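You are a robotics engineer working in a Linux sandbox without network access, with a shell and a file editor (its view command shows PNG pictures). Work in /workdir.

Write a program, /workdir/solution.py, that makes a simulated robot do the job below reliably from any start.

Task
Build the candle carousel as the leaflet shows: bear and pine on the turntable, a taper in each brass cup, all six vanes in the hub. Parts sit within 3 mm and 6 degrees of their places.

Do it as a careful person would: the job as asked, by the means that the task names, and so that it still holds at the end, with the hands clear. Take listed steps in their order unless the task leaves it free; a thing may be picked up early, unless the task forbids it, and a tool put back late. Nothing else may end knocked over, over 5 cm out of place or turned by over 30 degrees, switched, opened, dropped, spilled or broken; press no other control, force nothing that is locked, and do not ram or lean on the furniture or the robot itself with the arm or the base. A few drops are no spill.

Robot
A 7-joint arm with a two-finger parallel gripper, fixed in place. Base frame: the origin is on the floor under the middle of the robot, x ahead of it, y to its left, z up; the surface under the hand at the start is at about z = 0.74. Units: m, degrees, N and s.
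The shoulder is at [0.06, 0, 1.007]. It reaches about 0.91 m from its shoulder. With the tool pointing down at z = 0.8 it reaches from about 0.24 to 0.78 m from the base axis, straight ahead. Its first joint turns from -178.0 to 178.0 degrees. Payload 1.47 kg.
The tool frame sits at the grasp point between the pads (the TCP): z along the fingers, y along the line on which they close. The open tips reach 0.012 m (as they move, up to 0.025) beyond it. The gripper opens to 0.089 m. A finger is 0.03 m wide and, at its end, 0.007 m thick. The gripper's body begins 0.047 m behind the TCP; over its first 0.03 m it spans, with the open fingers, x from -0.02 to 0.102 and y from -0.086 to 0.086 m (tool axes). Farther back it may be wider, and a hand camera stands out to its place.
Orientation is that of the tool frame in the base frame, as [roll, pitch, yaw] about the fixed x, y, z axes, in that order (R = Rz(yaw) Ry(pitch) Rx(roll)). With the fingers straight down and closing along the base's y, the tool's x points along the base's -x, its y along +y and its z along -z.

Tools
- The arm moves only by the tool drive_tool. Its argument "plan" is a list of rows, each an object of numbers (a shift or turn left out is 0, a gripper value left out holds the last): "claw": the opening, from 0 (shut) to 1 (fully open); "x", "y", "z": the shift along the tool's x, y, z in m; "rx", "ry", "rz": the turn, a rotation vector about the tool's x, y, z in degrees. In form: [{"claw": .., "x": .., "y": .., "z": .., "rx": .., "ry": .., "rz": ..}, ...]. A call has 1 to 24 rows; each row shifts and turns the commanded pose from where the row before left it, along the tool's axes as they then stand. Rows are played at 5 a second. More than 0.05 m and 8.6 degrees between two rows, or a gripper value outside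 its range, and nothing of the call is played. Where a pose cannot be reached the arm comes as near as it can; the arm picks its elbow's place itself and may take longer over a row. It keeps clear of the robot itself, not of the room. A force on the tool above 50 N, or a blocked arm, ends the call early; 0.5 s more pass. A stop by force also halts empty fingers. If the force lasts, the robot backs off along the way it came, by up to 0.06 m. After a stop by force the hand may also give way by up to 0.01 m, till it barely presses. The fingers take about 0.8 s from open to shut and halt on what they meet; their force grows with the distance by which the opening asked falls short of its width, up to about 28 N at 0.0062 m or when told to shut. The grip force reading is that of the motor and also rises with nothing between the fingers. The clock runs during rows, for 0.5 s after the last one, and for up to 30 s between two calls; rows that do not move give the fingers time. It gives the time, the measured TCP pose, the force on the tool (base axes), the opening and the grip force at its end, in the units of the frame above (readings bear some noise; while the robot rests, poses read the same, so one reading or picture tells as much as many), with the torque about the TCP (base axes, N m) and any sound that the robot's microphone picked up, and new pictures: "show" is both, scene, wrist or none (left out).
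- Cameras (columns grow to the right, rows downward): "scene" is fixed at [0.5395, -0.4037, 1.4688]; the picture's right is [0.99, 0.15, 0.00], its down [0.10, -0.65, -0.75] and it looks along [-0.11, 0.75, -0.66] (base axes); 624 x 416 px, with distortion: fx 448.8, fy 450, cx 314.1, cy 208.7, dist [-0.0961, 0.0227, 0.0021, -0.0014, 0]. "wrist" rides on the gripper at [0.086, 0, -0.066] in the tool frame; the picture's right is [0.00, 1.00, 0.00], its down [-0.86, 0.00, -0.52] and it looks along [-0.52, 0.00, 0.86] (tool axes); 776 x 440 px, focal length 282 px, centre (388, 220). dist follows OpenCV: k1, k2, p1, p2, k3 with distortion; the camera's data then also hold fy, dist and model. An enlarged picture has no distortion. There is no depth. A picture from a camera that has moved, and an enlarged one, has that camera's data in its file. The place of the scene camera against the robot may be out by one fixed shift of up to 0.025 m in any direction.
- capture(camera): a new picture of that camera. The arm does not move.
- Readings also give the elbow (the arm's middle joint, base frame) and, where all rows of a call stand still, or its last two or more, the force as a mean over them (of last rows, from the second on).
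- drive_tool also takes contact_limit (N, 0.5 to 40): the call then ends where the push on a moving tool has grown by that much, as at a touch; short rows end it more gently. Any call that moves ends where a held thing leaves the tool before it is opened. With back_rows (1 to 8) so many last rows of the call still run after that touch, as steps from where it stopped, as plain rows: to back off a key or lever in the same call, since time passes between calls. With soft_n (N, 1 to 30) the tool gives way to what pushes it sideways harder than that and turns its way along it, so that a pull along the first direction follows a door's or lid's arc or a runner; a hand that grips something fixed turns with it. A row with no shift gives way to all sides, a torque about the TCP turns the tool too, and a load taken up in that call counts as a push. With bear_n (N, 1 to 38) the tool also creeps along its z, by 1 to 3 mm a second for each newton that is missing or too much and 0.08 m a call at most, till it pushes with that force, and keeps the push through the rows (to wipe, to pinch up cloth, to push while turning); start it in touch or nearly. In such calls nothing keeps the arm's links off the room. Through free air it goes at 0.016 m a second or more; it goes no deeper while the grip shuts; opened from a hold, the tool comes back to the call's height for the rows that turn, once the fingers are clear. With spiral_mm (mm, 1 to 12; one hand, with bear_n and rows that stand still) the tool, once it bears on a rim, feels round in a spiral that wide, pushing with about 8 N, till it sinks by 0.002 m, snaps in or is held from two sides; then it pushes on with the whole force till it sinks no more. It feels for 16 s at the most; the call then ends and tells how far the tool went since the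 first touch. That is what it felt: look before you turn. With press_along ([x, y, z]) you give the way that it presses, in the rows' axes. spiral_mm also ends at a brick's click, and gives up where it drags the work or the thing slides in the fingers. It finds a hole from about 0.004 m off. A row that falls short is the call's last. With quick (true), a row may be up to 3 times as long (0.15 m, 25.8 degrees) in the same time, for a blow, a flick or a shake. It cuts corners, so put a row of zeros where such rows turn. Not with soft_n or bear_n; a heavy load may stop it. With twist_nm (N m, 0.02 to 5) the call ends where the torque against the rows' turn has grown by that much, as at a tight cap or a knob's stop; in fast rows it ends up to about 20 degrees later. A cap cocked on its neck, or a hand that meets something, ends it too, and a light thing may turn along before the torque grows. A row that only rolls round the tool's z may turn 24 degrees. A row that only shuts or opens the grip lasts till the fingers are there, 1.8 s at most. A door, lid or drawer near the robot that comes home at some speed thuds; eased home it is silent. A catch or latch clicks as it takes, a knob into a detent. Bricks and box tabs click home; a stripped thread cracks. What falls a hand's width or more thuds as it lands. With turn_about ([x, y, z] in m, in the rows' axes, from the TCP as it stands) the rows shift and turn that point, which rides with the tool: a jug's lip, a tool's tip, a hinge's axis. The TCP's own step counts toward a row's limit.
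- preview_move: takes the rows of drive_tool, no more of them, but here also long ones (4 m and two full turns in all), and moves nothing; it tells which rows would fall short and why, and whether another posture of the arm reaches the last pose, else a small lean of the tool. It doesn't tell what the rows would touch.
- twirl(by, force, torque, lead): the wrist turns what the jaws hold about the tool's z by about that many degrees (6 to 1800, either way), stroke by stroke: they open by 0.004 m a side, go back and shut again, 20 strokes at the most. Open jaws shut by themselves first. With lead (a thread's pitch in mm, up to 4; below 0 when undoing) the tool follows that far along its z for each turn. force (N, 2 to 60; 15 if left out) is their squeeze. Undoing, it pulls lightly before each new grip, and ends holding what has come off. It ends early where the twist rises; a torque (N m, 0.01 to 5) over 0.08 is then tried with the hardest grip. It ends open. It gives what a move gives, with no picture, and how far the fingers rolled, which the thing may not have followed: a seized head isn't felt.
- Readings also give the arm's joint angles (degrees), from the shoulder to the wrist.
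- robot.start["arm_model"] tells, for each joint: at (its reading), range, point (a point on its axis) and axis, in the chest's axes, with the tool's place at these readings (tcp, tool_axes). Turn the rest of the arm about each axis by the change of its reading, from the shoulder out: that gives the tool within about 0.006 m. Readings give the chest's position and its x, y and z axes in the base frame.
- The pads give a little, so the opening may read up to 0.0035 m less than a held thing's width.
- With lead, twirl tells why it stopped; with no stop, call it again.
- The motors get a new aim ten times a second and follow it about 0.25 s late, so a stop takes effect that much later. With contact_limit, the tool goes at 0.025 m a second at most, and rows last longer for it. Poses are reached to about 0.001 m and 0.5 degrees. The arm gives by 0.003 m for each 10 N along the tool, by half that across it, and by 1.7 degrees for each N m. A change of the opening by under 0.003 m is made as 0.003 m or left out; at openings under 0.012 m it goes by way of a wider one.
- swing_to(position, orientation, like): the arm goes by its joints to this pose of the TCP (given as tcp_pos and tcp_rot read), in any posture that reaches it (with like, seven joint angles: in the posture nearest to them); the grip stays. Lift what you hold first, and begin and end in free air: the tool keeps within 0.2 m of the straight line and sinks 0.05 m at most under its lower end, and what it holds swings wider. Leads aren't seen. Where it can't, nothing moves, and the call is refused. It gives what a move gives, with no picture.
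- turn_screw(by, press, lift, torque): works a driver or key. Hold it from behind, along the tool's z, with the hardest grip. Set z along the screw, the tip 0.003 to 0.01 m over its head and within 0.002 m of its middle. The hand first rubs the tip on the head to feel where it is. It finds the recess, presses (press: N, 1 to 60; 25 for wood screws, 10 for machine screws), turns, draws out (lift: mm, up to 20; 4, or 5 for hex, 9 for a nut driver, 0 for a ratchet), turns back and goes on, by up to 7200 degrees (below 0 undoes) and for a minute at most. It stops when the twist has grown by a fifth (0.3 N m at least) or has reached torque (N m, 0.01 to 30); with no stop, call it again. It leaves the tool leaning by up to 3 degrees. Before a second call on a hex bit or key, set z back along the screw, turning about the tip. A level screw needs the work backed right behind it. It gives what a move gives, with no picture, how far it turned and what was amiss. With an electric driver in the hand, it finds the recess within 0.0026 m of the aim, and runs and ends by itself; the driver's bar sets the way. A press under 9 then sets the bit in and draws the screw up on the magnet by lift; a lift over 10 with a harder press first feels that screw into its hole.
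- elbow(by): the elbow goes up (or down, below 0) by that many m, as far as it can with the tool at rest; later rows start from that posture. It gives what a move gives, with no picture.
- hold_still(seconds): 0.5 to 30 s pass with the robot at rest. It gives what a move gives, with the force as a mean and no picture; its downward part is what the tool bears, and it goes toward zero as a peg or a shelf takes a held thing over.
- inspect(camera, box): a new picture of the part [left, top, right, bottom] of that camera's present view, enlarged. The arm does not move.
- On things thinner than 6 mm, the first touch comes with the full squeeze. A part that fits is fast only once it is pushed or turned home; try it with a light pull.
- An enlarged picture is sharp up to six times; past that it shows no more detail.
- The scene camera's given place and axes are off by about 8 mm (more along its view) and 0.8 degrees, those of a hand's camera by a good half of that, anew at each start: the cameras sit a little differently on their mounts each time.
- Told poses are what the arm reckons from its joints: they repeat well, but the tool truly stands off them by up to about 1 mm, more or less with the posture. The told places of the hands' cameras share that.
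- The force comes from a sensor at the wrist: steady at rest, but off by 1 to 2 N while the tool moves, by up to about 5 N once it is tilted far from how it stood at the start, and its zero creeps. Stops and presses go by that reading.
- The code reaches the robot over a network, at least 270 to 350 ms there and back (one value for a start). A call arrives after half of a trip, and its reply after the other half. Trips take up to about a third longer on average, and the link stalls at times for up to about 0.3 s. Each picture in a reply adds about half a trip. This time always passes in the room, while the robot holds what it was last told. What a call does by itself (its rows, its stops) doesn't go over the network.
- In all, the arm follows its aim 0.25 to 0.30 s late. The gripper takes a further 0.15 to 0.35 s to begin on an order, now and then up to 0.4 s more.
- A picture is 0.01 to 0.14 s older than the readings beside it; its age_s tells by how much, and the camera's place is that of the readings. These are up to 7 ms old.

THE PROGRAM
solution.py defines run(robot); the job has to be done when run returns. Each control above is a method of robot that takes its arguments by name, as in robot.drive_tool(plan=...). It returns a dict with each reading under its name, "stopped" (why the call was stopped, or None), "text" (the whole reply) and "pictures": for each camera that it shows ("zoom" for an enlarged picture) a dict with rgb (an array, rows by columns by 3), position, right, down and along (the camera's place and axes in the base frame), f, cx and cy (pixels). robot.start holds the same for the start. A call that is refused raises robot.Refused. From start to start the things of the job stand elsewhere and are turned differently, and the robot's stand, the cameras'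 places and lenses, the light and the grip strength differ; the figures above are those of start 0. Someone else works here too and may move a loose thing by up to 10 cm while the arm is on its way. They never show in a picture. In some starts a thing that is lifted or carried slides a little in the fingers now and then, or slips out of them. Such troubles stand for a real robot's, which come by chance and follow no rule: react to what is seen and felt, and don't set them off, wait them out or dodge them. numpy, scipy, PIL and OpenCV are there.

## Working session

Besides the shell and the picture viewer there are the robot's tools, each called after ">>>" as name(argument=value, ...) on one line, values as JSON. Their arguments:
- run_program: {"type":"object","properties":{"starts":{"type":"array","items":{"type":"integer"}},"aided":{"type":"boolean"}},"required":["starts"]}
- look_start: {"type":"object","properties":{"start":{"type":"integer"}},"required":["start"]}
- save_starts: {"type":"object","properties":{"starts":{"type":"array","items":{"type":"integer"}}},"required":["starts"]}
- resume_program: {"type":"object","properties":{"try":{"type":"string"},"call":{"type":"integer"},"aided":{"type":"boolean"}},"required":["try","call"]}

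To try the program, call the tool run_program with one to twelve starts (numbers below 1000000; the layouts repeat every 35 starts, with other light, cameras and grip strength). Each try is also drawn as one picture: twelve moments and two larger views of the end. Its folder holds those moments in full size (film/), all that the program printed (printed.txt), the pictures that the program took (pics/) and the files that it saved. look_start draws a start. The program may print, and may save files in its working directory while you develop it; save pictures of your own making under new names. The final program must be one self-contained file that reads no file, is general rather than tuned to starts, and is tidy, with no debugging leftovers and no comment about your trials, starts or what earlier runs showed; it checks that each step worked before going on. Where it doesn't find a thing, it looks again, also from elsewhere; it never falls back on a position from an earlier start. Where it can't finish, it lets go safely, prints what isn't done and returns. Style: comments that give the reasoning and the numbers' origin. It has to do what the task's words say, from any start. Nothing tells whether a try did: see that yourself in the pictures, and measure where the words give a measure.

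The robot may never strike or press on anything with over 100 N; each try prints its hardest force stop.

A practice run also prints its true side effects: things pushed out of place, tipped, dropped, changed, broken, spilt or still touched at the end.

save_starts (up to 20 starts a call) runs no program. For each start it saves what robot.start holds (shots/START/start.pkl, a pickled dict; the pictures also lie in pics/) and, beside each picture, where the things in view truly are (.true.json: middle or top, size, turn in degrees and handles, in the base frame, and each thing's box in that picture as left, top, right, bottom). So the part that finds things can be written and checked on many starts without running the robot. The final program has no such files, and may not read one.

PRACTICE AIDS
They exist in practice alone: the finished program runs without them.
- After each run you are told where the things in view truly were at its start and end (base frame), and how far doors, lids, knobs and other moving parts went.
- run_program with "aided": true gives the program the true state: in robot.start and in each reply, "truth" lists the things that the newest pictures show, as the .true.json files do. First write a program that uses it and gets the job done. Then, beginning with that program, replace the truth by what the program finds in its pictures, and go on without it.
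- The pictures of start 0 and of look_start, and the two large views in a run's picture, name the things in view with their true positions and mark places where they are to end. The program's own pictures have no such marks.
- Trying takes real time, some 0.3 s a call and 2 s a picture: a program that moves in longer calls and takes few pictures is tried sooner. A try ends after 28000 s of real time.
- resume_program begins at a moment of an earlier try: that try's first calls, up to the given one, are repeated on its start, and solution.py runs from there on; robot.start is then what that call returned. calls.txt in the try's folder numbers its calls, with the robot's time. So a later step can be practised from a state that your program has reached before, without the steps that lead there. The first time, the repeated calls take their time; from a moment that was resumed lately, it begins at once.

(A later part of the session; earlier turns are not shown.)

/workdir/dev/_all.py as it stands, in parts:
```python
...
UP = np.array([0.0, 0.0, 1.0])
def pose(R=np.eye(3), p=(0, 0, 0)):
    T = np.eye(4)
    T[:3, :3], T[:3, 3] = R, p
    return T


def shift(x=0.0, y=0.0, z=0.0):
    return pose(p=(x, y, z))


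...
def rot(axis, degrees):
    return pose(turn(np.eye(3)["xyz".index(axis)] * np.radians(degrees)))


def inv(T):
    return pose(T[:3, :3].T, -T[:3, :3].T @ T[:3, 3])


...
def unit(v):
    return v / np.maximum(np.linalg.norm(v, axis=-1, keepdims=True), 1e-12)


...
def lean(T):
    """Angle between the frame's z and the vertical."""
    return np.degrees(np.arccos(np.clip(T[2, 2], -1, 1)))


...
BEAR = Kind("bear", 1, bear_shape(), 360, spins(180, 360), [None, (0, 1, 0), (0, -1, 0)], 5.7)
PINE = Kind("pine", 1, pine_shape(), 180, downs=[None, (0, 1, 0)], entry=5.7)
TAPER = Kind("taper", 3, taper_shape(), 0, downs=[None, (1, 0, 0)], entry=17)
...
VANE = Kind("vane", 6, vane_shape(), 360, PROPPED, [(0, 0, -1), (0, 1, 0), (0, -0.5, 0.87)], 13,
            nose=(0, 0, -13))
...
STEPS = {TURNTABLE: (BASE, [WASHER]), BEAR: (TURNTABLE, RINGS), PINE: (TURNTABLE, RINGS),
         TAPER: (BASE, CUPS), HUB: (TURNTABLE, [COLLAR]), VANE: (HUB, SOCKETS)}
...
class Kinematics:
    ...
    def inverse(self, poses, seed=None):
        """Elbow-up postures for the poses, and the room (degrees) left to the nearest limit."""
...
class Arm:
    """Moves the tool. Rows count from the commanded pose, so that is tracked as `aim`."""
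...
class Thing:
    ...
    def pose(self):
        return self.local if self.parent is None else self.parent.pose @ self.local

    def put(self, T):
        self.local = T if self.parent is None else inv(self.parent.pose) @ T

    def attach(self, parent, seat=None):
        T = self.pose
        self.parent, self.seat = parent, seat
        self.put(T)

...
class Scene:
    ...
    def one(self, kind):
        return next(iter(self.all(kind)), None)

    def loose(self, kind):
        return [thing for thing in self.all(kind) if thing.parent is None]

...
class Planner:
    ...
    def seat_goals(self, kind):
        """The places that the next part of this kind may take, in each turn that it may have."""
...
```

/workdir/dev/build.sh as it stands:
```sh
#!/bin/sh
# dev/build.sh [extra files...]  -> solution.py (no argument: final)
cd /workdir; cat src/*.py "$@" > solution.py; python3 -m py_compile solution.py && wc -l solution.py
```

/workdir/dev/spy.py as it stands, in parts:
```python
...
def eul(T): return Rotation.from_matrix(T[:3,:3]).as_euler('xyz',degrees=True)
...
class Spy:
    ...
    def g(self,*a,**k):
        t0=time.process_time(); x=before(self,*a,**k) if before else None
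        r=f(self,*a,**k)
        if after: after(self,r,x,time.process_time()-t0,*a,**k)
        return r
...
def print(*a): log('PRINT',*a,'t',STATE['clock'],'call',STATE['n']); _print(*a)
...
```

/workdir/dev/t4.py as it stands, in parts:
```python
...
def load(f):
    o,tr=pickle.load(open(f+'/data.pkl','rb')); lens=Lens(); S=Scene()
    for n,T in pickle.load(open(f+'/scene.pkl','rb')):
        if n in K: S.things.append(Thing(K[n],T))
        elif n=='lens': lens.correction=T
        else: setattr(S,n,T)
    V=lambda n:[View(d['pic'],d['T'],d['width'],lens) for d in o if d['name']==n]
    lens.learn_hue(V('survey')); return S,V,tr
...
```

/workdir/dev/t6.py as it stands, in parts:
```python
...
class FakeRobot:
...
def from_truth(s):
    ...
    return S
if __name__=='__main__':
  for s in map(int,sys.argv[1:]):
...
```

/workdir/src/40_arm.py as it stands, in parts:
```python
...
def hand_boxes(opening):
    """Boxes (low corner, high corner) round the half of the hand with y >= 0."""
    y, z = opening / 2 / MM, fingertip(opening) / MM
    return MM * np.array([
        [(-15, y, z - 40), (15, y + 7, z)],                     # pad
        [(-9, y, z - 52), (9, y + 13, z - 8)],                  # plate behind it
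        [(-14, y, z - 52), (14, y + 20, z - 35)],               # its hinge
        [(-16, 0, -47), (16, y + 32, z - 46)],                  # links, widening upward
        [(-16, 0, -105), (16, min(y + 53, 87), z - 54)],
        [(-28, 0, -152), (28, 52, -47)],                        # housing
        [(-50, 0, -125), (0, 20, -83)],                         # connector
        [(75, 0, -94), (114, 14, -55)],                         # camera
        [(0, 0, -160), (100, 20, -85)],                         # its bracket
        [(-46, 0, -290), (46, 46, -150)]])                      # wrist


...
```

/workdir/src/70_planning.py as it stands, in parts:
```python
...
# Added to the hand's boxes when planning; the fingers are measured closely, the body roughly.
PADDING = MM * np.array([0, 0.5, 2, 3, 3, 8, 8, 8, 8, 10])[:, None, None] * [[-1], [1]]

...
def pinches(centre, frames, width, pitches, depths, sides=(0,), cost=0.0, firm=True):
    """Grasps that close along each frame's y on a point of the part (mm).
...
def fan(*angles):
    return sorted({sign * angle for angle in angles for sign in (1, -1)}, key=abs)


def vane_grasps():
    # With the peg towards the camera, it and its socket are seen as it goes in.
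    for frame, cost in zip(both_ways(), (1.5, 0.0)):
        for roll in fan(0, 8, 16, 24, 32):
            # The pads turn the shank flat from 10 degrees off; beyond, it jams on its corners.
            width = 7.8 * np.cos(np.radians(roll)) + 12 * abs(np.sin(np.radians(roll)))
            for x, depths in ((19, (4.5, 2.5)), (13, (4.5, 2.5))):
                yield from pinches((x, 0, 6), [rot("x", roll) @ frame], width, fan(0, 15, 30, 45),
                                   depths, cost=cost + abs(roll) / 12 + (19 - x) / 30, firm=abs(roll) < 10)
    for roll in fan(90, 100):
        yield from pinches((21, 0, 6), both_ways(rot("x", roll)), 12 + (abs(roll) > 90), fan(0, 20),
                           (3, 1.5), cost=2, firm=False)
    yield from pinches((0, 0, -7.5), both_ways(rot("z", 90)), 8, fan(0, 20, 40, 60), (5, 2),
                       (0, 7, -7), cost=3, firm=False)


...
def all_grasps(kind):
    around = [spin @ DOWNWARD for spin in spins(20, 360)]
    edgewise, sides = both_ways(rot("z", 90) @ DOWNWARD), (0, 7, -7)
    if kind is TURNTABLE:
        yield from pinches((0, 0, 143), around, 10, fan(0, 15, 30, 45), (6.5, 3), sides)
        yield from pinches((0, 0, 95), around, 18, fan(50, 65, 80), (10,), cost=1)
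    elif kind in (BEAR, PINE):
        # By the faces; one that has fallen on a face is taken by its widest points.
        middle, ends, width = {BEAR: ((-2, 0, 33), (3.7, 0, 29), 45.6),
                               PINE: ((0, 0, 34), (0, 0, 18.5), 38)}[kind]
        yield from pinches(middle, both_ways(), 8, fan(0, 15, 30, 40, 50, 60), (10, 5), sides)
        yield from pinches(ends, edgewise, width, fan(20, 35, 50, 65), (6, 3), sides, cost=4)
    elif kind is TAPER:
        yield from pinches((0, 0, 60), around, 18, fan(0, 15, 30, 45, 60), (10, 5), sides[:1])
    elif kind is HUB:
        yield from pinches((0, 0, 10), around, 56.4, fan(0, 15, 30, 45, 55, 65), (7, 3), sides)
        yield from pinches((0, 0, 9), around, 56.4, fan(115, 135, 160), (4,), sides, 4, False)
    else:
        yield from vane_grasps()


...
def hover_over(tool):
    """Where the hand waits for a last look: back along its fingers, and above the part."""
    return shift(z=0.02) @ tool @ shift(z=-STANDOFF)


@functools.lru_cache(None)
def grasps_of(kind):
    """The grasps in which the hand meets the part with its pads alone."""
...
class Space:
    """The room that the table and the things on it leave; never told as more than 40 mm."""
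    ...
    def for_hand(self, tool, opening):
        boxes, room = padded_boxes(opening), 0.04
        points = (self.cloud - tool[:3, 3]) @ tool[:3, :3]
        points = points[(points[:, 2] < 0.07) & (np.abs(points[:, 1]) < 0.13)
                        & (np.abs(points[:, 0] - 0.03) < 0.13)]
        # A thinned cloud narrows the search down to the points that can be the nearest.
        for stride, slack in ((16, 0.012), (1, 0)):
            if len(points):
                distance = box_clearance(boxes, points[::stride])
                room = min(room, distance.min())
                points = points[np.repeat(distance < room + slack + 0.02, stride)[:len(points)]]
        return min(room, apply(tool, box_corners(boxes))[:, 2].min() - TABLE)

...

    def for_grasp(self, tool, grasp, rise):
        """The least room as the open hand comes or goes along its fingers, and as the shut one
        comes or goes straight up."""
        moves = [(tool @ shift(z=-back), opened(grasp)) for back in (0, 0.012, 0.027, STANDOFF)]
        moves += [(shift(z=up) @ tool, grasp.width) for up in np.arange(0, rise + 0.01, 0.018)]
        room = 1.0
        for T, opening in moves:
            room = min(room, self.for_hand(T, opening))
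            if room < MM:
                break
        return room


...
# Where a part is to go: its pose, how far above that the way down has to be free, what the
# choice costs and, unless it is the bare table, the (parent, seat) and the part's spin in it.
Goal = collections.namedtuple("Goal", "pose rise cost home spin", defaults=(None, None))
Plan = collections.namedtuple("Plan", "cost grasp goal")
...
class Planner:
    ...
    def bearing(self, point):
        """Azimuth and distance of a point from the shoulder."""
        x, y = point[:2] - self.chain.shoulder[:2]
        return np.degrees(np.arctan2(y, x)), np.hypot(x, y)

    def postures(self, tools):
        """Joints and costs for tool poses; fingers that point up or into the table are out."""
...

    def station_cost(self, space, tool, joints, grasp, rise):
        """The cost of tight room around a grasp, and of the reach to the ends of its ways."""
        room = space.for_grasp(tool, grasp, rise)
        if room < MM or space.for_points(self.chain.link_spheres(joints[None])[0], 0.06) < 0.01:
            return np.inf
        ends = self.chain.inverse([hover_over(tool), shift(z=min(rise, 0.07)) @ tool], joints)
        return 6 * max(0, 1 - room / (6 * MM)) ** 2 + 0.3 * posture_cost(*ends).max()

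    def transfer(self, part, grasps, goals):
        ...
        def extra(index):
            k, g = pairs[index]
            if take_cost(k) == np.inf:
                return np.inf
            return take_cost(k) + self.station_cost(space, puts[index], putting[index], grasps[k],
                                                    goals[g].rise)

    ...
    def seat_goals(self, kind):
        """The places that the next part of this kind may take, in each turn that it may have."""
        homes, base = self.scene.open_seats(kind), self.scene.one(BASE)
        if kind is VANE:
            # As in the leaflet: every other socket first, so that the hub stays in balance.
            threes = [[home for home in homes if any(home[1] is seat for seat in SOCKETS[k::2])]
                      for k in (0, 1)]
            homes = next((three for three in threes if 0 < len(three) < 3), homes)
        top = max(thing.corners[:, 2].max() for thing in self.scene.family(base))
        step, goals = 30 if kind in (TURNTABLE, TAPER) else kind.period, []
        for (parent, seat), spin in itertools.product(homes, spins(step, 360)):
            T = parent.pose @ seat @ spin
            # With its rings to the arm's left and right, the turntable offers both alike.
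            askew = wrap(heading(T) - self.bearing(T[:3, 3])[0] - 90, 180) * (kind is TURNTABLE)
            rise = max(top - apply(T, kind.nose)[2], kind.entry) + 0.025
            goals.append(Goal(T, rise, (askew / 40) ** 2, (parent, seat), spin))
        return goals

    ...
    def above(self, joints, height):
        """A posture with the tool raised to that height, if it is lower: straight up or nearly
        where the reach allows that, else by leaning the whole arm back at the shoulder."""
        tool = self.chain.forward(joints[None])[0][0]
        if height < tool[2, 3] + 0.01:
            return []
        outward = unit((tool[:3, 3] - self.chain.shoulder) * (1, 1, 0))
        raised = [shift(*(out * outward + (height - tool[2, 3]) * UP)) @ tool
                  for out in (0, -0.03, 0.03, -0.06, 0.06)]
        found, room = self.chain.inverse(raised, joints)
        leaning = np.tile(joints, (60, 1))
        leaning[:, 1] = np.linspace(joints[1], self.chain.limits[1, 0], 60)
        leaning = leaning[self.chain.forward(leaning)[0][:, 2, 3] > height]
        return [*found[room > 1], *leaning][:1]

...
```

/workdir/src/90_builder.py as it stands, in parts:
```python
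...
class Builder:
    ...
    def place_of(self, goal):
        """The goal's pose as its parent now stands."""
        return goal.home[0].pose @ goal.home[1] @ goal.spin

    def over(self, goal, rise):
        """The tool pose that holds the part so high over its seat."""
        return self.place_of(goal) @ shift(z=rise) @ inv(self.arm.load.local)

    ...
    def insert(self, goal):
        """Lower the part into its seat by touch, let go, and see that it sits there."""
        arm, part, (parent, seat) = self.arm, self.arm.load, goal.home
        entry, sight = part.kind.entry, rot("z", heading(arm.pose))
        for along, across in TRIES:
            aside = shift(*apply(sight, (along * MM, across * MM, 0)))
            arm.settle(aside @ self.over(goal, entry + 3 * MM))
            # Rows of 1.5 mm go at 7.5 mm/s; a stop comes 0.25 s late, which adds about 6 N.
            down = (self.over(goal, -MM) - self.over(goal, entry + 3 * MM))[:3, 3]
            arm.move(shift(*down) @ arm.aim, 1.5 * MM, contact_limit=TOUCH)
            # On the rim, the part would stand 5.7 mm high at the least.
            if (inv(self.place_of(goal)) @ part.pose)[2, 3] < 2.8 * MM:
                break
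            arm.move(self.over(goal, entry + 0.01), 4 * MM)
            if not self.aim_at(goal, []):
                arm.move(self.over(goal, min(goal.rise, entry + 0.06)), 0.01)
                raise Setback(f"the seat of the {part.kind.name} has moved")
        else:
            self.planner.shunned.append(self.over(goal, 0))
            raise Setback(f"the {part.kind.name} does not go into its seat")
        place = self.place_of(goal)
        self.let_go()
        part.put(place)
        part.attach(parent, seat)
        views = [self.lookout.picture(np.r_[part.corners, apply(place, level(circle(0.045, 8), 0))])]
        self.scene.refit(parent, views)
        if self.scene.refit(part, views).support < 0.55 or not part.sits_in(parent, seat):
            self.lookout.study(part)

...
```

```bash
cd /workdir && sed -i 's/apply(tool, box_corners(boxes))\[:, 2\].min() - TABLE/apply(tool, box_corners(boxes))[..., 2].min() - TABLE/' src/70_planning.py && cd dev && (timeout 550 python3 t6.py 0 5 2 4 > a.txt 2>&1 & timeout 550 python3 t6.py 7 9 12 1 > b.txt 2>&1; wait; cat a.txt b.txt)
```

```text
0 base r0.44 tur:0.0/0° bea:4.2/20° pin:9.5R/30° tap:0.0/0° tap:0.0/0° tap:0.0/0° hub:1.5/0°[6s] van:3.3/33° van:10.7R/32°[5s] van:1.2/20° van:1.4/35° van:1.4/5° van:3.1/5° 27s
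5 base r0.55 tur:0.1/0° bea:8.5R/0°[4s] pin:5.5/35° tap:0.0/0° tap:0.0/15° tap:0.1/15° hub:3.5/45° van:5.1/25° van:3.2/33° van:3.4/33° van:5.3/25° van:2.3/35° van:10.7R/10° 16s
2 base r0.45 tur:0.0/0° bea:4.2/20° pin:5.5/35° tap:0.0/0° tap:0.0/0° tap:0.3/0° hub:1.5/0° van:0.8/35° van:7.0/25° van:3.9/20° van:3.5/33° van:13.0R/31°[5s] 19s
4 base r0.35 tur:0.4/15° bea:5.4/40° pin:5.7/40° tap:0.0/0° tap:0.1/15° tap:0.1/15° hub:1.7/15° van:9.7R/32°[4s] van:9.5/41°[7s] van:9.6R/32°[4s] 23s
7 base r0.34 tur:0.5/15° bea:4.2/20° pin:5.9/35° tap:0.0/0° tap:0.1/15° tap:0.2/30° hub:1.7/15°[5s] van:4.3/33° van:10.1R/24° van:9.2R/10°[7s] van:9.8R/32°[6s] van:9.9R/18° 33s
9 base r0.49 tur:0.3/15° bea:1.8/60° pin:5.5/35° tap:0.0/0° tap:0.0/0° tap:0.0/15° hub:1.5/0° van:11.0R/17°[7s] van:10.2R/24°[4s] van:3.1/33° 21s
12 base r0.54 tur:0.0/0° bea:1.8/40° pin:5.5/35° tap:0.0/0° tap:0.0/0° tap:0.0/0° hub:1.5/0° van:0.8/20° van:0.9/20° van:10.3R/10° van:9.9R/24°[4s] van:5.2/25° 15s
1 base r0.46 tur:0.0/0° bea:5.5/40° pin:5.5/35° tap:0.0/0° tap:0.0/0° tap:0.0/0° hub:1.5/0° van:7.2/25° van:11.1R/10° van:1.0/35° van:1.4/35° van:1.7/35° van:1.4/5° 13s
```

```bash
cd /workdir && python3 - <<'EOF'
def sub(f,a,b,n=1):
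    s=open(f).read(); assert s.count(a)==n,(f,a,s.count(a))
    open(f,'w').write(s.replace(a,b))
f='src/70_planning.py'
sub(f,'''    def for_grasp(self, tool, grasp, rise):
        """The least room as the open hand comes or goes along its fingers, and as the shut one
        comes or goes straight up."""''','''    def for_grasp(self, tool, grasp, rise, outward):
        """The least room as the open hand comes or goes along its fingers, and as the shut one
        comes from above or goes up."""''')
sub(f,"moves += [(shift(z=up) @ tool, grasp.width) for up in np.arange(0, rise + 0.01, 0.018)]","moves += [(raised(up, outward) @ tool, grasp.width) for up in np.arange(0, rise + 0.01, 0.018)]")
sub(f,'''@functools.lru_cache(None)
def grasps_of(kind):''','''def raised(rise, outward):
    """A shift up a part's way: straight for the 30 mm near its seat, and from there 25 mm outward,
    which keeps the hand off the turntable's shaft and collar."""
    return shift(*(rise * UP + outward * np.clip((rise - 0.03) / 2, 0, 0.025)))


@functools.lru_cache(None)
def grasps_of(kind):''')
sub(f,'''    def station_cost(self, space, tool, joints, grasp, rise):''','''    def station_cost(self, space, tool, joints, grasp, rise, outward=0):''')
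sub(f,"room = space.for_grasp(tool, grasp, rise)","room = space.for_grasp(tool, grasp, rise, outward)")
sub(f,"[hover_over(tool), shift(z=min(rise, 0.07)) @ tool]","[hover_over(tool), raised(min(rise, 0.07), outward) @ tool]")
sub(f,"goals[g].rise)","goals[g].rise, goals[g].outward)")
sub(f,'''# choice costs and, unless it is the bare table, the (parent, seat) and the part's spin in it.
Goal = collections.namedtuple("Goal", "pose rise cost home spin", defaults=(None, None))''','''# choice costs and, unless it is the bare table: the (parent, seat), the part's spin in the seat,
# and the direction away from the shaft.
Goal = collections.namedtuple("Goal", "pose rise cost home spin outward", defaults=(None, None, 0))''')
sub(f,"            goals.append(Goal(T, rise, (askew / 40) ** 2, (parent, seat), spin))","""            outward = unit((T - parent.pose)[:3, 3] * (1, 1, 0)) * (kind in (BEAR, PINE, TAPER))
            goals.append(Goal(T, rise, (askew / 40) ** 2, (parent, seat), spin, outward))""")
sub(f,"""        raised = [shift(*(out * outward + (height - tool[2, 3]) * UP)) @ tool
                  for out in (0, -0.03, 0.03, -0.06, 0.06)]
        found, room = self.chain.inverse(raised, joints)""","""        found, room = self.chain.inverse([shift(*(out * outward + (height - tool[2, 3]) * UP)) @ tool
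                                          for out in (0, -0.03, 0.03, -0.06, 0.06)], joints)""")
f='src/90_builder.py'
sub(f,"""        return self.place_of(goal) @ shift(z=rise) @ inv(self.arm.load.local)""","""        place = self.place_of(goal)
        along_seat = min(rise, self.arm.load.kind.entry)
        return (raised(rise, goal.outward) @ shift(z=-along_seat) @ place @ shift(z=along_seat)
                @ inv(self.arm.load.local))""")
EOF
cat > /tmp/d.py <<'EOF'
import sys; sys.path.insert(0,'/workdir/dev')
from t6 import *
for s in (0,4):
    st=pickle.load(open(f'/workdir/shots/{s}/start.pkl','rb')); st.setdefault('stopped',None)
    arm=Arm(FakeRobot(st)); S=from_truth(s); P=Planner(arm,S)
    for part in S.loose(VANE):
        G=[g for g in grasps_of(VANE) if g.firm]; tools=np.array([part.pose@g.tool for g in G]); q,c=P.postures(tools); sp=Space(S,part)
        r=np.array([sp.for_grasp(T,g,.053,0) if np.isfinite(x) else -1 for T,g,x in zip(tools,G,c)])
        sc=np.array([P.station_cost(sp,T,qq,g,.053) if np.isfinite(x) else np.inf for T,g,x,qq in zip(tools,G,c,q)])
        tot=sc+c+[g.cost for g in G]; k=np.argmin(tot)
        print(s,f'tilt {lean(part.pose):.0f} bearing',np.array(P.bearing(part.centre))*(1,100),'reach',np.isfinite(c).sum(),'best room',round(r.max()*1e3,1),'best: tot',round(tot[k],1),'post',round(c[k],1),'stat',round(sc[k],1),'g',round(G[k].cost,1),'room',round(r[k]*1e3,1),eul(G[k].tool),np.degrees(q[k]).round())
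EOF
python3 /tmp/d.py; cd dev; timeout 550 python3 t6.py 0 5 2
```

```text
0 tilt 33 bearing [91.2 46.9] reach 96 best room 5.4 best: tot 1.0 post 0.2 stat 0.5 g 0.4 room 4.3 [-180.   15. -180.] [ 78.  36.   2. 101.  29.  64. -42.]
0 tilt 33 bearing [74.2 61.9] reach 68 best room 3.6 best: tot inf post inf stat inf g 1.5 room -1000.0 [180.   0.   0.] [ 84.  80.  -6.  23.  -9. 107.  46.]
0 tilt 5 bearing [75.4 50.6] reach 108 best room 4.7 best: tot 0.7 post 0.1 stat 0.3 g 0.4 room 4.7 [-180.  -15. -180.] [ 80.  26.  -1. 112. -20.  54. 136.]
0 tilt 5 bearing [ 8.6 36.8] reach 100 best room 25.5 best: tot 0.1 post 0.1 stat 0.0 g 0.0 room 22.9 [-180.    0. -180.] [  11.   -0.   -0.  151.    7.   33. -135.]
0 tilt 5 bearing [14.5 41.9] reach 104 best room 25.5 best: tot 0.0 post 0.0 stat 0.0 g 0.0 room 22.9 [-180.    0. -180.] [  16.    8.    0.  140.    7.   35. -130.]
0 tilt 5 bearing [19.1 47.4] reach 108 best room 25.5 best: tot 0.0 post 0.0 stat 0.0 g 0.0 room 22.9 [-180.    0. -180.] [  21.   16.    0.  128.    7.   38. -125.]
4 tilt 33 bearing [34.9 64.3] reach 68 best room 5.4 best: tot 1.2 post 0.1 stat 0.1 g 1.0 room 5.4 [171.7  14.9 177.9] [  46.   49.   -2.   78.  -23.   65. -133.]
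4 tilt 33 bearing [-47.9  38.3] reach 108 best room 5.4 best: tot 1.0 post 0.2 stat 0.5 g 0.4 room 4.3 [-180.   15. -180.] [ -29.   15.   -1.  135.  -31.   55. -112.]
4 tilt 33 bearing [-16.7  55.5] reach 88 best room 5.4 best: tot 1.0 post 0.1 stat 0.5 g 0.4 room 4.3 [-180.   15. -180.] [  -7.   57.   -1.   62.  -11.   91. -101.]
0 base r0.44 tur:0.0/0° bea:4.2/20° pin:9.5R/30° tap:0.0/0° tap:0.0/0° tap:0.0/0° hub:1.5/0°[5s] van:3.3/33° van:10.7R/32°[5s] van:1.2/20° van:1.4/35° van:1.4/5° van:3.1/5° 24s
5 base r0.55 tur:0.1/0° bea:7.9/50° pin:5.6/35° tap:0.0/0° tap:0.0/15° tap:0.0/15° hub:3.5/45° van:5.1/25° van:3.2/33° van:3.4/33° van:5.3/25° van:2.3/35° van:10.7R/10° 13s
2 base r0.45 tur:0.0/0° bea:4.2/20° pin:3.5/40° tap:0.0/0° tap:0.0/0° tap:0.5/0° hub:1.5/0° van:0.8/35° van:7.0/25° van:3.9/20° van:3.5/33° van:13.0R/31°[5s] 19s
```

```bash
cd /workdir && cat > /tmp/d.py <<'EOF'
import sys; sys.path.insert(0,'/workdir/dev')
from t6 import *
def setup(s,upto):
    st=pickle.load(open(f'/workdir/shots/{s}/start.pkl','rb')); st.setdefault('stopped',None)
    arm=Arm(FakeRobot(st)); S=from_truth(s); P=Planner(arm,S)
    for kind in STEPS:
        if kind is upto: break
        for part in S.loose(kind):
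            g=min(P.seat_goals(kind),key=lambda g:g.cost); part.put(g.pose); part.attach(*g.home)
    return S,P
def table(S,P,part,G,n=8):
    sp=Space(S,part); goals=P.seat_goals(part.kind)
    tools=np.array([part.pose@g.tool for g in G]); q,c=P.postures(tools)
    sc=np.array([P.station_cost(sp,T,qq,g,.053) if np.isfinite(x) else np.inf for T,g,x,qq in zip(tools,G,c,q)]); tot=sc+c+[g.cost for g in G]
    for k in np.argsort(tot)[:n]:
        puts=np.array([g.pose@G[k].tool for g in goals]); qq,cc=P.postures(puts)
        print(f'take {tot[k]:.1f}',G[k].tool[:3,3]*1e3,eul(G[k].tool),'put post',cc,'room',np.array([sp.for_grasp(T,G[k],g.rise,g.outward)*1e3 for T,g in zip(puts,goals)]))
if __name__=='__main__':
    S,P=setup(4,VANE); table(S,P,S.loose(VANE)[0],[g for g in grasps_of(VANE) if g.firm])
    S,P=setup(0,BEAR); table(S,P,S.one(BEAR),[g for g in grasps_of(BEAR) if g.width<.02 and abs(eul(g.tool)[1])>35 and g.cost<.05],8)
    S,P=setup(0,PINE); table(S,P,S.one(PINE),[g for g in grasps_of(PINE) if g.width<.02 and abs(eul(g.tool)[1])>35 and g.cost<.05],8)
EOF
cp /tmp/d.py dev/t7.py; python3 /tmp/d.py
```

```text
take 1.0 [ 7.2  0.  27.5] [-180.   15. -180.] put post [1.7 inf inf 1.7 0.6 0.7] room [-0.4 -0.3 -0.2 -0.4 -0.2 -0.1]
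take 1.2 [ 7.2 -3.  27.4] [171.7  14.9 177.9] put post [inf inf 2.  0.5 0.2 1.1] room [-1.5 -1.6 -1.2 -1.  -1.7 -1.4]
take 1.3 [13.2 -3.  27.4] [171.7  14.9 177.9] put post [inf inf 1.8 0.5 0.3 1.4] room [-1.5 -0.4 -1.6 -0.2 -1.4 -0.3]
take 1.5 [13.2  0.  27.5] [-180.   15. -180.] put post [1.8 inf inf 1.7 0.8 0.8] room [-0.  -0.2 -0.3 -0.  -0.3 -0.2]
take 2.0 [ 7.7 -2.7 25.4] [171.7  14.9 177.9] put post [inf inf 2.  0.5 0.2 1.1] room [-1.9 -2.6 -3.  -2.7 -3.  -3.1]
take 2.3 [ 7.8  0.  25.6] [-180.   15. -180.] put post [1.7 inf inf 1.6 0.6 0.6] room [-2.  -2.  -2.  -2.  -1.7 -2. ]
take 2.5 [ 7.2  0.  27.5] [180. -15.   0.] put post [1.7 inf inf 1.7 0.6 0.7] room [-0.4 -0.3 -0.2 -0.4 -0.2 -0.1]
take 2.6 [13.7 -2.7 25.4] [171.7  14.9 177.9] put post [inf inf 1.8 0.5 0.3 1.4] room [-2.2 -1.4 -1.8 -1.3 -2.  -1.6]
take 0.5 [ 7.5  0.  44.3] [-180.  -40. -180.] put post [1.9 inf] room [-2.7 -2.7]
take 0.6 [ 9.3  0.  42.5] [-180.  -50. -180.] put post [2.3 inf] room [2. 2.]
take inf [ 9.3  0.  42.5] [180.  50.   0.] put post [inf 0.2] room [2. 2.]
take inf [-11.5   0.   44.3] [180. -40.   0.] put post [inf inf] room [0.4 0.4]
take inf [-13.3   0.   42.5] [180. -50.   0.] put post [inf inf] room [4.2 3.8]
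take inf [-14.8   0.   40.4] [180. -60.   0.] put post [inf 2.3] room [7.8 7.6]
take inf [-11.5   0.   44.3] [-180.   40. -180.] put post [0.1 inf] room [0.4 0.4]
take inf [ 7.5  0.  44.3] [180.  40.   0.] put post [inf 0.1] room [-2.7 -2.7]
take 0.6 [-9.5  0.  45.3] [180. -40.   0.] put post [2.2 inf] room [-1.7 -1.7]
take 2.5 [-11.3   0.   43.5] [180. -50.   0.] put post [inf inf] room [2.8 2.8]
take inf [ 9.5  0.  45.3] [180.  40.   0.] put post [0.1 inf] room [-1.7 -1.7]
take inf [11.3  0.  43.5] [180.  50.   0.] put post [0.2 inf] room [2.8 2.8]
take inf [12.8  0.  41.4] [180.  60.  -0.] put post [0.3 inf] room [-8.  -8.6]
take inf [-12.8   0.   41.4] [180. -60.   0.] put post [2.3 inf] room [6. 6.]
take inf [ 9.5  0.  45.3] [-180.  -40. -180.] put post [inf 2.2] room [-1.7 -1.7]
take inf [-9.5  0.  45.3] [-180.   40. -180.] put post [inf 0.1] room [-1.7 -1.7]
```

```bash
cd /workdir && python3 - <<'EOF'
def sub(f,a,b,n=1):
    s=open(f).read(); assert s.count(a)==n,(f,a,s.count(a))
    open(f,'w').write(s.replace(a,b))
sub('src/40_arm.py','''        [(-28, 0, -152), (28, 52, -47)],                        # housing
''','''        [(-20, 0, -80), (20, 52, -47)],                         # housing
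        [(-28, 0, -152), (28, 52, -77)],
''')
f='src/70_planning.py'
sub(f,"[0, 0.5, 2, 3, 3, 8, 8, 8, 8, 10]","[0, 0.5, 1.5, 2, 2, 2, 5, 6, 6, 6, 10]")
sub(f,'''            for x, depths in ((19, (4.5, 2.5)), (13, (4.5, 2.5))):
                yield from pinches((x, 0, 6), [rot("x", roll) @ frame], width, fan(0, 15, 30, 45),
                                   depths, cost=cost + abs(roll) / 12 + (19 - x) / 30, firm=abs(roll) < 10)
''','''            for x in (19, 24, 14):
                yield from pinches((x, 0, 6), [rot("x", roll) @ frame], width, fan(0, 8, 16, 28, 42),
                                   (3.5, 2, 0.5), cost=cost + abs(roll) / 12 + abs(19 - x) / 30,
                                   firm=abs(roll) < 10)
''')
sub(f,"sides, cost=4)\n    elif kind is TAPER","sides, cost=12)\n    elif kind is TAPER")
EOF
cd dev; (timeout 570 python3 t6.py $(seq 0 2 34) > a.txt 2>&1 & timeout 570 python3 t6.py $(seq 1 2 34) > b.txt 2>&1; wait; sort -n a.txt b.txt | sed 's/tap:0.[0-9]\/[0-9]*° //g;s/°//g')
```

```text
0 base r0.44 tur:0.0/0 bea:8.8R/15 pin:9.5R/30 hub:1.5/0[6s] van:1.4/33[4s] van:4.3/32 van:0.3/13 van:0.3/13 van:0.3/13 van:2.1/5 24s
1 base r0.46 tur:0.0/0 bea:1.8/40 pin:1.6/40 hub:1.5/0[5s] van:4.1/29[4s] van:11.1R/8[4s] van:0.2/13 van:0.2/13 van:1.1/21 van:0.3/5 22s
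2 base r0.45 tur:0.0/0 bea:2.7/40 pin:1.2/40 hub:1.5/0 van:0.3/13 van:2.9/33 van:1.9/5 van:1.6/33 van:13.0R/30[9s] 22s
3 base r0.43 tur:0.1/0 bea:1.5/40 pin:1.1/40 hub:1.7/15 van:2.3/33 van:3.1/33 van:5.9/30 van:0.8/33 van:1.3/15 van:2.5/32 12s
4 base r0.35 tur:0.4/15 bea:1.6/40 pin:1.2/40 hub:1.7/15 van:4.4/24 van:2.0/33 van:5.3/32 13s
5 base r0.55 tur:0.1/0 bea:5.2/50 pin:8.9R/0 hub:3.5/45 van:2.7/25 van:1.0/33 van:1.7/33 van:1.8/25 van:0.9/33 van:11.7R/25 15s
6 base r0.42 tur:0.1/0 bea:2.4/30 pin:1.2/40 hub:1.5/0 van:2.5/33 van:2.2/36 van:1.1/5 van:0.4/13 van:1.2/13 van:7.4/30 13s
7 base r0.34 tur:0.5/15 bea:2.2/40 pin:1.6/40 hub:1.7/15 van:1.9/29 van:5.8/30 van:0.7/33 van:5.6/24[4s] van:3.8/29 12s
8 base r0.46 tur:0.0/0 bea:2.0/40 pin:3.0/40 hub:1.5/0 van:1.2/33 van:2.0/32 van:0.7/33 van:3.7/25 van:0.8/33 van:10.5R/8[4s] 15s
9 base r0.49 tur:0.3/15 bea:1.5/40 pin:8.7R/0 hub:1.5/0 van:9.9R/16[15s] van:2.1/32 van:0.9/33 23s
10 base r0.49 tur:0.0/0 bea:12.6/50 pin:2.2/40 hub:1.5/0 van:0.3/13 van:0.3/13 van:11.7R/11 van:14.8R/23[14s] van:1.9/25 van:NONE 25s
11 base r0.42 tur:0.1/0 bea:1.5/40 pin:1.1/40 hub:1.5/0 van:1.8/33 van:17.7R/39[10s] van:0.3/13 van:10.3R/8 van:9.7R/16[5s] 27s
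12 base r0.54 tur:0.0/0 bea:0.9/40 pin:8.8R/30 hub:1.5/0 van:0.2/13 van:0.3/13 van:10.3R/8[4s] van:3.6/24 van:1.7/32 16s
13 base r0.48 tur:0.0/0 bea:2.1/40 pin:1.3/40 hub:1.5/0 van:0.3/13 van:0.3/13 van:2.6/29 van:11.4R/25 van:0.9/33 van:9.7R/16[7s] 18s
14 base r0.39 tur:0.4/15 bea:4.4/40 pin:1.2/40 hub:1.7/15 van:1.4/33 van:1.4/33 van:2.5/5 van:3.0/33 van:2.3/34 van:4.1/33 15s
15 base r0.38 tur:0.3/15 bea:8.0R/0 pin:8.3R/30 hub:1.6/15 van:5.9/30 van:2.3/25 van:0.8/33 van:0.3/13 van:3.7/33 van:11.9R/30[10s] 24s
16 base r0.52 tur:0.8/30 bea:1.5/40 pin:10.3R/0 hub:1.7/15 van:0.3/13 van:0.2/13 van:0.3/13 van:11.4R/1 11s
17 base r0.47 tur:0.1/0 bea:1.6/40 pin:8.6R/30 hub:1.5/0 van:0.3/13 van:0.9/33 van:4.8/36 van:4.0/36 van:0.3/13 10s
18 base r0.52 tur:0.0/0 bea:0.9/40 pin:12.8/35 hub:1.6/15 van:0.3/13 van:0.2/13 van:1.3/33 van:0.3/13 van:4.3/24 van:3.2/32 14s
19 base r0.48 tur:0.0/0 bea:2.4/50 pin:2.4/40 hub:1.5/0 van:0.3/13 van:0.3/13 van:0.9/33 van:2.2/29 van:1.3/33 van:2.9/33 13s
20 base r0.32 tur:0.8/30 bea:8.2R/0 pin:1.3/40 hub:2.1/15 van:0.6/33 van:6.3/41 van:5.8/30 van:1.1/13 van:9.4/30[7s] van:8.6/34[12s] 29s
21 base r0.44 tur:0.0/0 bea:2.4/40 pin:12.9/35 hub:1.7/0 van:0.2/13 van:2.4/29 van:0.5/5 van:2.5/25 van:5.2/24 van:1.8/32 17s
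22 base r0.44 tur:0.0/0 bea:9.0R/15 pin:1.3/40 hub:1.5/0 van:10.7R/23[4s] van:0.3/13 van:2.3/5 van:1.6/33 16s
23 base r0.47 tur:0.0/0 bea:2.4/40 pin:1.4/40 hub:1.7/15 van:2.1/29 van:2.6/29 van:10.7R/8 van:10.7R/8 16s
24 base r0.46 tur:0.1/0 bea:8.4R/0 pin:2.9/40 hub:1.7/15 van:0.3/13 van:0.3/13 van:4.4/24 van:1.8/9 van:0.7/5 van:11.2R/1 14s
25 base r0.44 tur:0.3/15 bea:8.6R/0 pin:1.2/40 hub:1.5/0 van:3.2/32 van:0.9/33 van:2.2/32 van:0.3/13 van:2.9/25 14s
26 base r0.47 tur:0.1/0 bea:2.2/40 pin:2.9/40 hub:1.5/0 van:1.6/33 van:10.2R/16[4s] van:0.3/5 van:2.2/29 van:14.4R/16[11s] van:1.4/15 25s
27 base r0.51 tur:0.0/0 bea:1.3/40 pin:1.4/60 hub:1.5/0 van:1.2/33 van:1.0/33 van:1.2/33 van:10.9R/25 van:0.2/13 van:11.5R/7[11s] 26s
28 base r0.39 tur:0.4/0 bea:2.5/30 pin:12.8/35 hub:1.7/15 van:10.8R/16[5s] van:0.5/21 van:10.6R/12[5s] van:1.9/33 van:14.6R/19[9s] 29s
29 base r0.46 tur:0.4/15 bea:12.3/35 pin:1.4/40 hub:1.5/0 van:0.3/13 van:0.6/21 van:3.0/33 van:1.3/33 van:10.6R/17[7s] van:1.3/33 17s
30 base r0.34 tur:0.5/15 bea:8.2R/0 pin:8.6R/0 hub:1.8/15 van:2.4/29 van:2.0/33 van:5.9/24 van:2.8/33 van:14.8R/25[8s] 20s
31 base r0.38 tur:0.4/15 bea:2.9/40 pin:3.7/40 hub:1.7/15 van:1.1/33 van:3.3/29 van:2.9/32 van:1.5/33 van:9.4/30[10s] 20s
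32 base r0.47 tur:0.4/0 bea:1.9/40 pin:1.5/40 hub:1.5/0 van:2.0/32 van:11.3R/8 van:1.8/32 van:1.3/33 van:10.8R/18[10s] 21s
33 base r0.45 tur:0.1/0 bea:1.7/40 pin:5.9/40 hub:1.5/0 van:1.1/33 van:0.9/33 van:1.3/5 van:1.7/32 van:2.4/25 11s
34 base r0.37 tur:0.3/15 bea:2.0/40 pin:8.5R/0 hub:1.7/15 van:1.3/33 van:0.8/33 van:3.1/32 van:12.1R/36[11s] van:2.4/29 24s
```

```bash
cd /workdir && dev/build.sh dev/spy.py
```

```text
2355 solution.py
```

>>> run_program(starts=[2], aided=true)

```text
start 2: the program ran to its end; ended at 583 s after 326 calls; force stops 0; side effects: none; picture: runs/016_start2/film.png
truly, at the start (base frame, m): carousel base middle [0.349, 0.347, 0.779], turned 136.0 degrees; carousel turntable middle [-0.055, 0.593, 0.815], turned 108.0 degrees; fretwork bear middle [0.066, 0.647, 0.762], turned 85.0 degrees; fretwork pine middle [0.155, 0.727, 0.774], turned 68.0 degrees; beeswax taper middle [0.546, -0.02, 0.788], turned -47.0 degrees; beeswax taper middle [0.586, 0.018, 0.788], turned -47.0 degrees; beeswax taper middle [0.626, 0.055, 0.788], turned -47.0 degrees; vane hub middle [0.77, 0.023, 0.749], turned -143.0 degrees; carousel vane middle [0.095, 0.426, 0.763], turned 137.0 degrees; carousel vane middle [0.204, 0.628, 0.747], turned 107.0 degrees; carousel vane middle [0.184, 0.521, 0.763], turned 137.0 degrees; carousel vane middle [0.557, 0.1, 0.747], turned 39.0 degrees; carousel vane middle [0.446, 0.122, 0.749], turned 38.0 degrees; carousel vane middle [0.544, 0.28, 0.747], turned 82.0 degrees; vane holder middle [0.168, 0.446, 0.752], turned 137.0 degrees
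truly, at the end (base frame, m): carousel base middle [0.349, 0.347, 0.779], turned 136.0 degrees; carousel turntable middle [0.349, 0.347, 0.843], turned 138.0 degrees; fretwork bear middle [0.376, 0.318, 0.796], turned -136.0 degrees; fretwork pine middle [-0.021, 0.541, 0.774], turned 1.0 degrees; beeswax taper middle [0.546, -0.02, 0.788], turned -47.0 degrees; beeswax taper middle [0.586, 0.018, 0.788], turned -47.0 degrees; beeswax taper middle [0.626, 0.055, 0.788], turned -47.0 degrees; vane hub middle [0.77, 0.023, 0.749], turned -143.0 degrees; carousel vane middle [0.095, 0.426, 0.763], turned 137.0 degrees; carousel vane middle [0.204, 0.628, 0.747], turned 107.0 degrees; carousel vane middle [0.184, 0.521, 0.763], turned 137.0 degrees; carousel vane middle [0.557, 0.1, 0.747], turned 39.0 degrees; carousel vane middle [0.446, 0.122, 0.749], turned 38.0 degrees; carousel vane middle [0.544, 0.28, 0.747], turned 82.0 degrees
Setback: the pine does not sit in the fingers as it should.
Setback: the arm fell short: stopped in row 9: the arm was blocked (arm near the robot's body); the commanded pose is now the measured one.
Setback: the arm fell short: stopped in row 3: the arm was blocked (arm near the robot's body); the commanded pose is now the measured one.
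Setback: the base is not where it was.
Setback: the base is not where it was.
Setback: the base is not where it was.
Setback: the base is not where it was.
Setback: the arm fell short: stopped in row 11: the arm was blocked (arm near the robot's body); the commanded pose is now the measured one.
Not built in: pine, taper, hub, vane.
```

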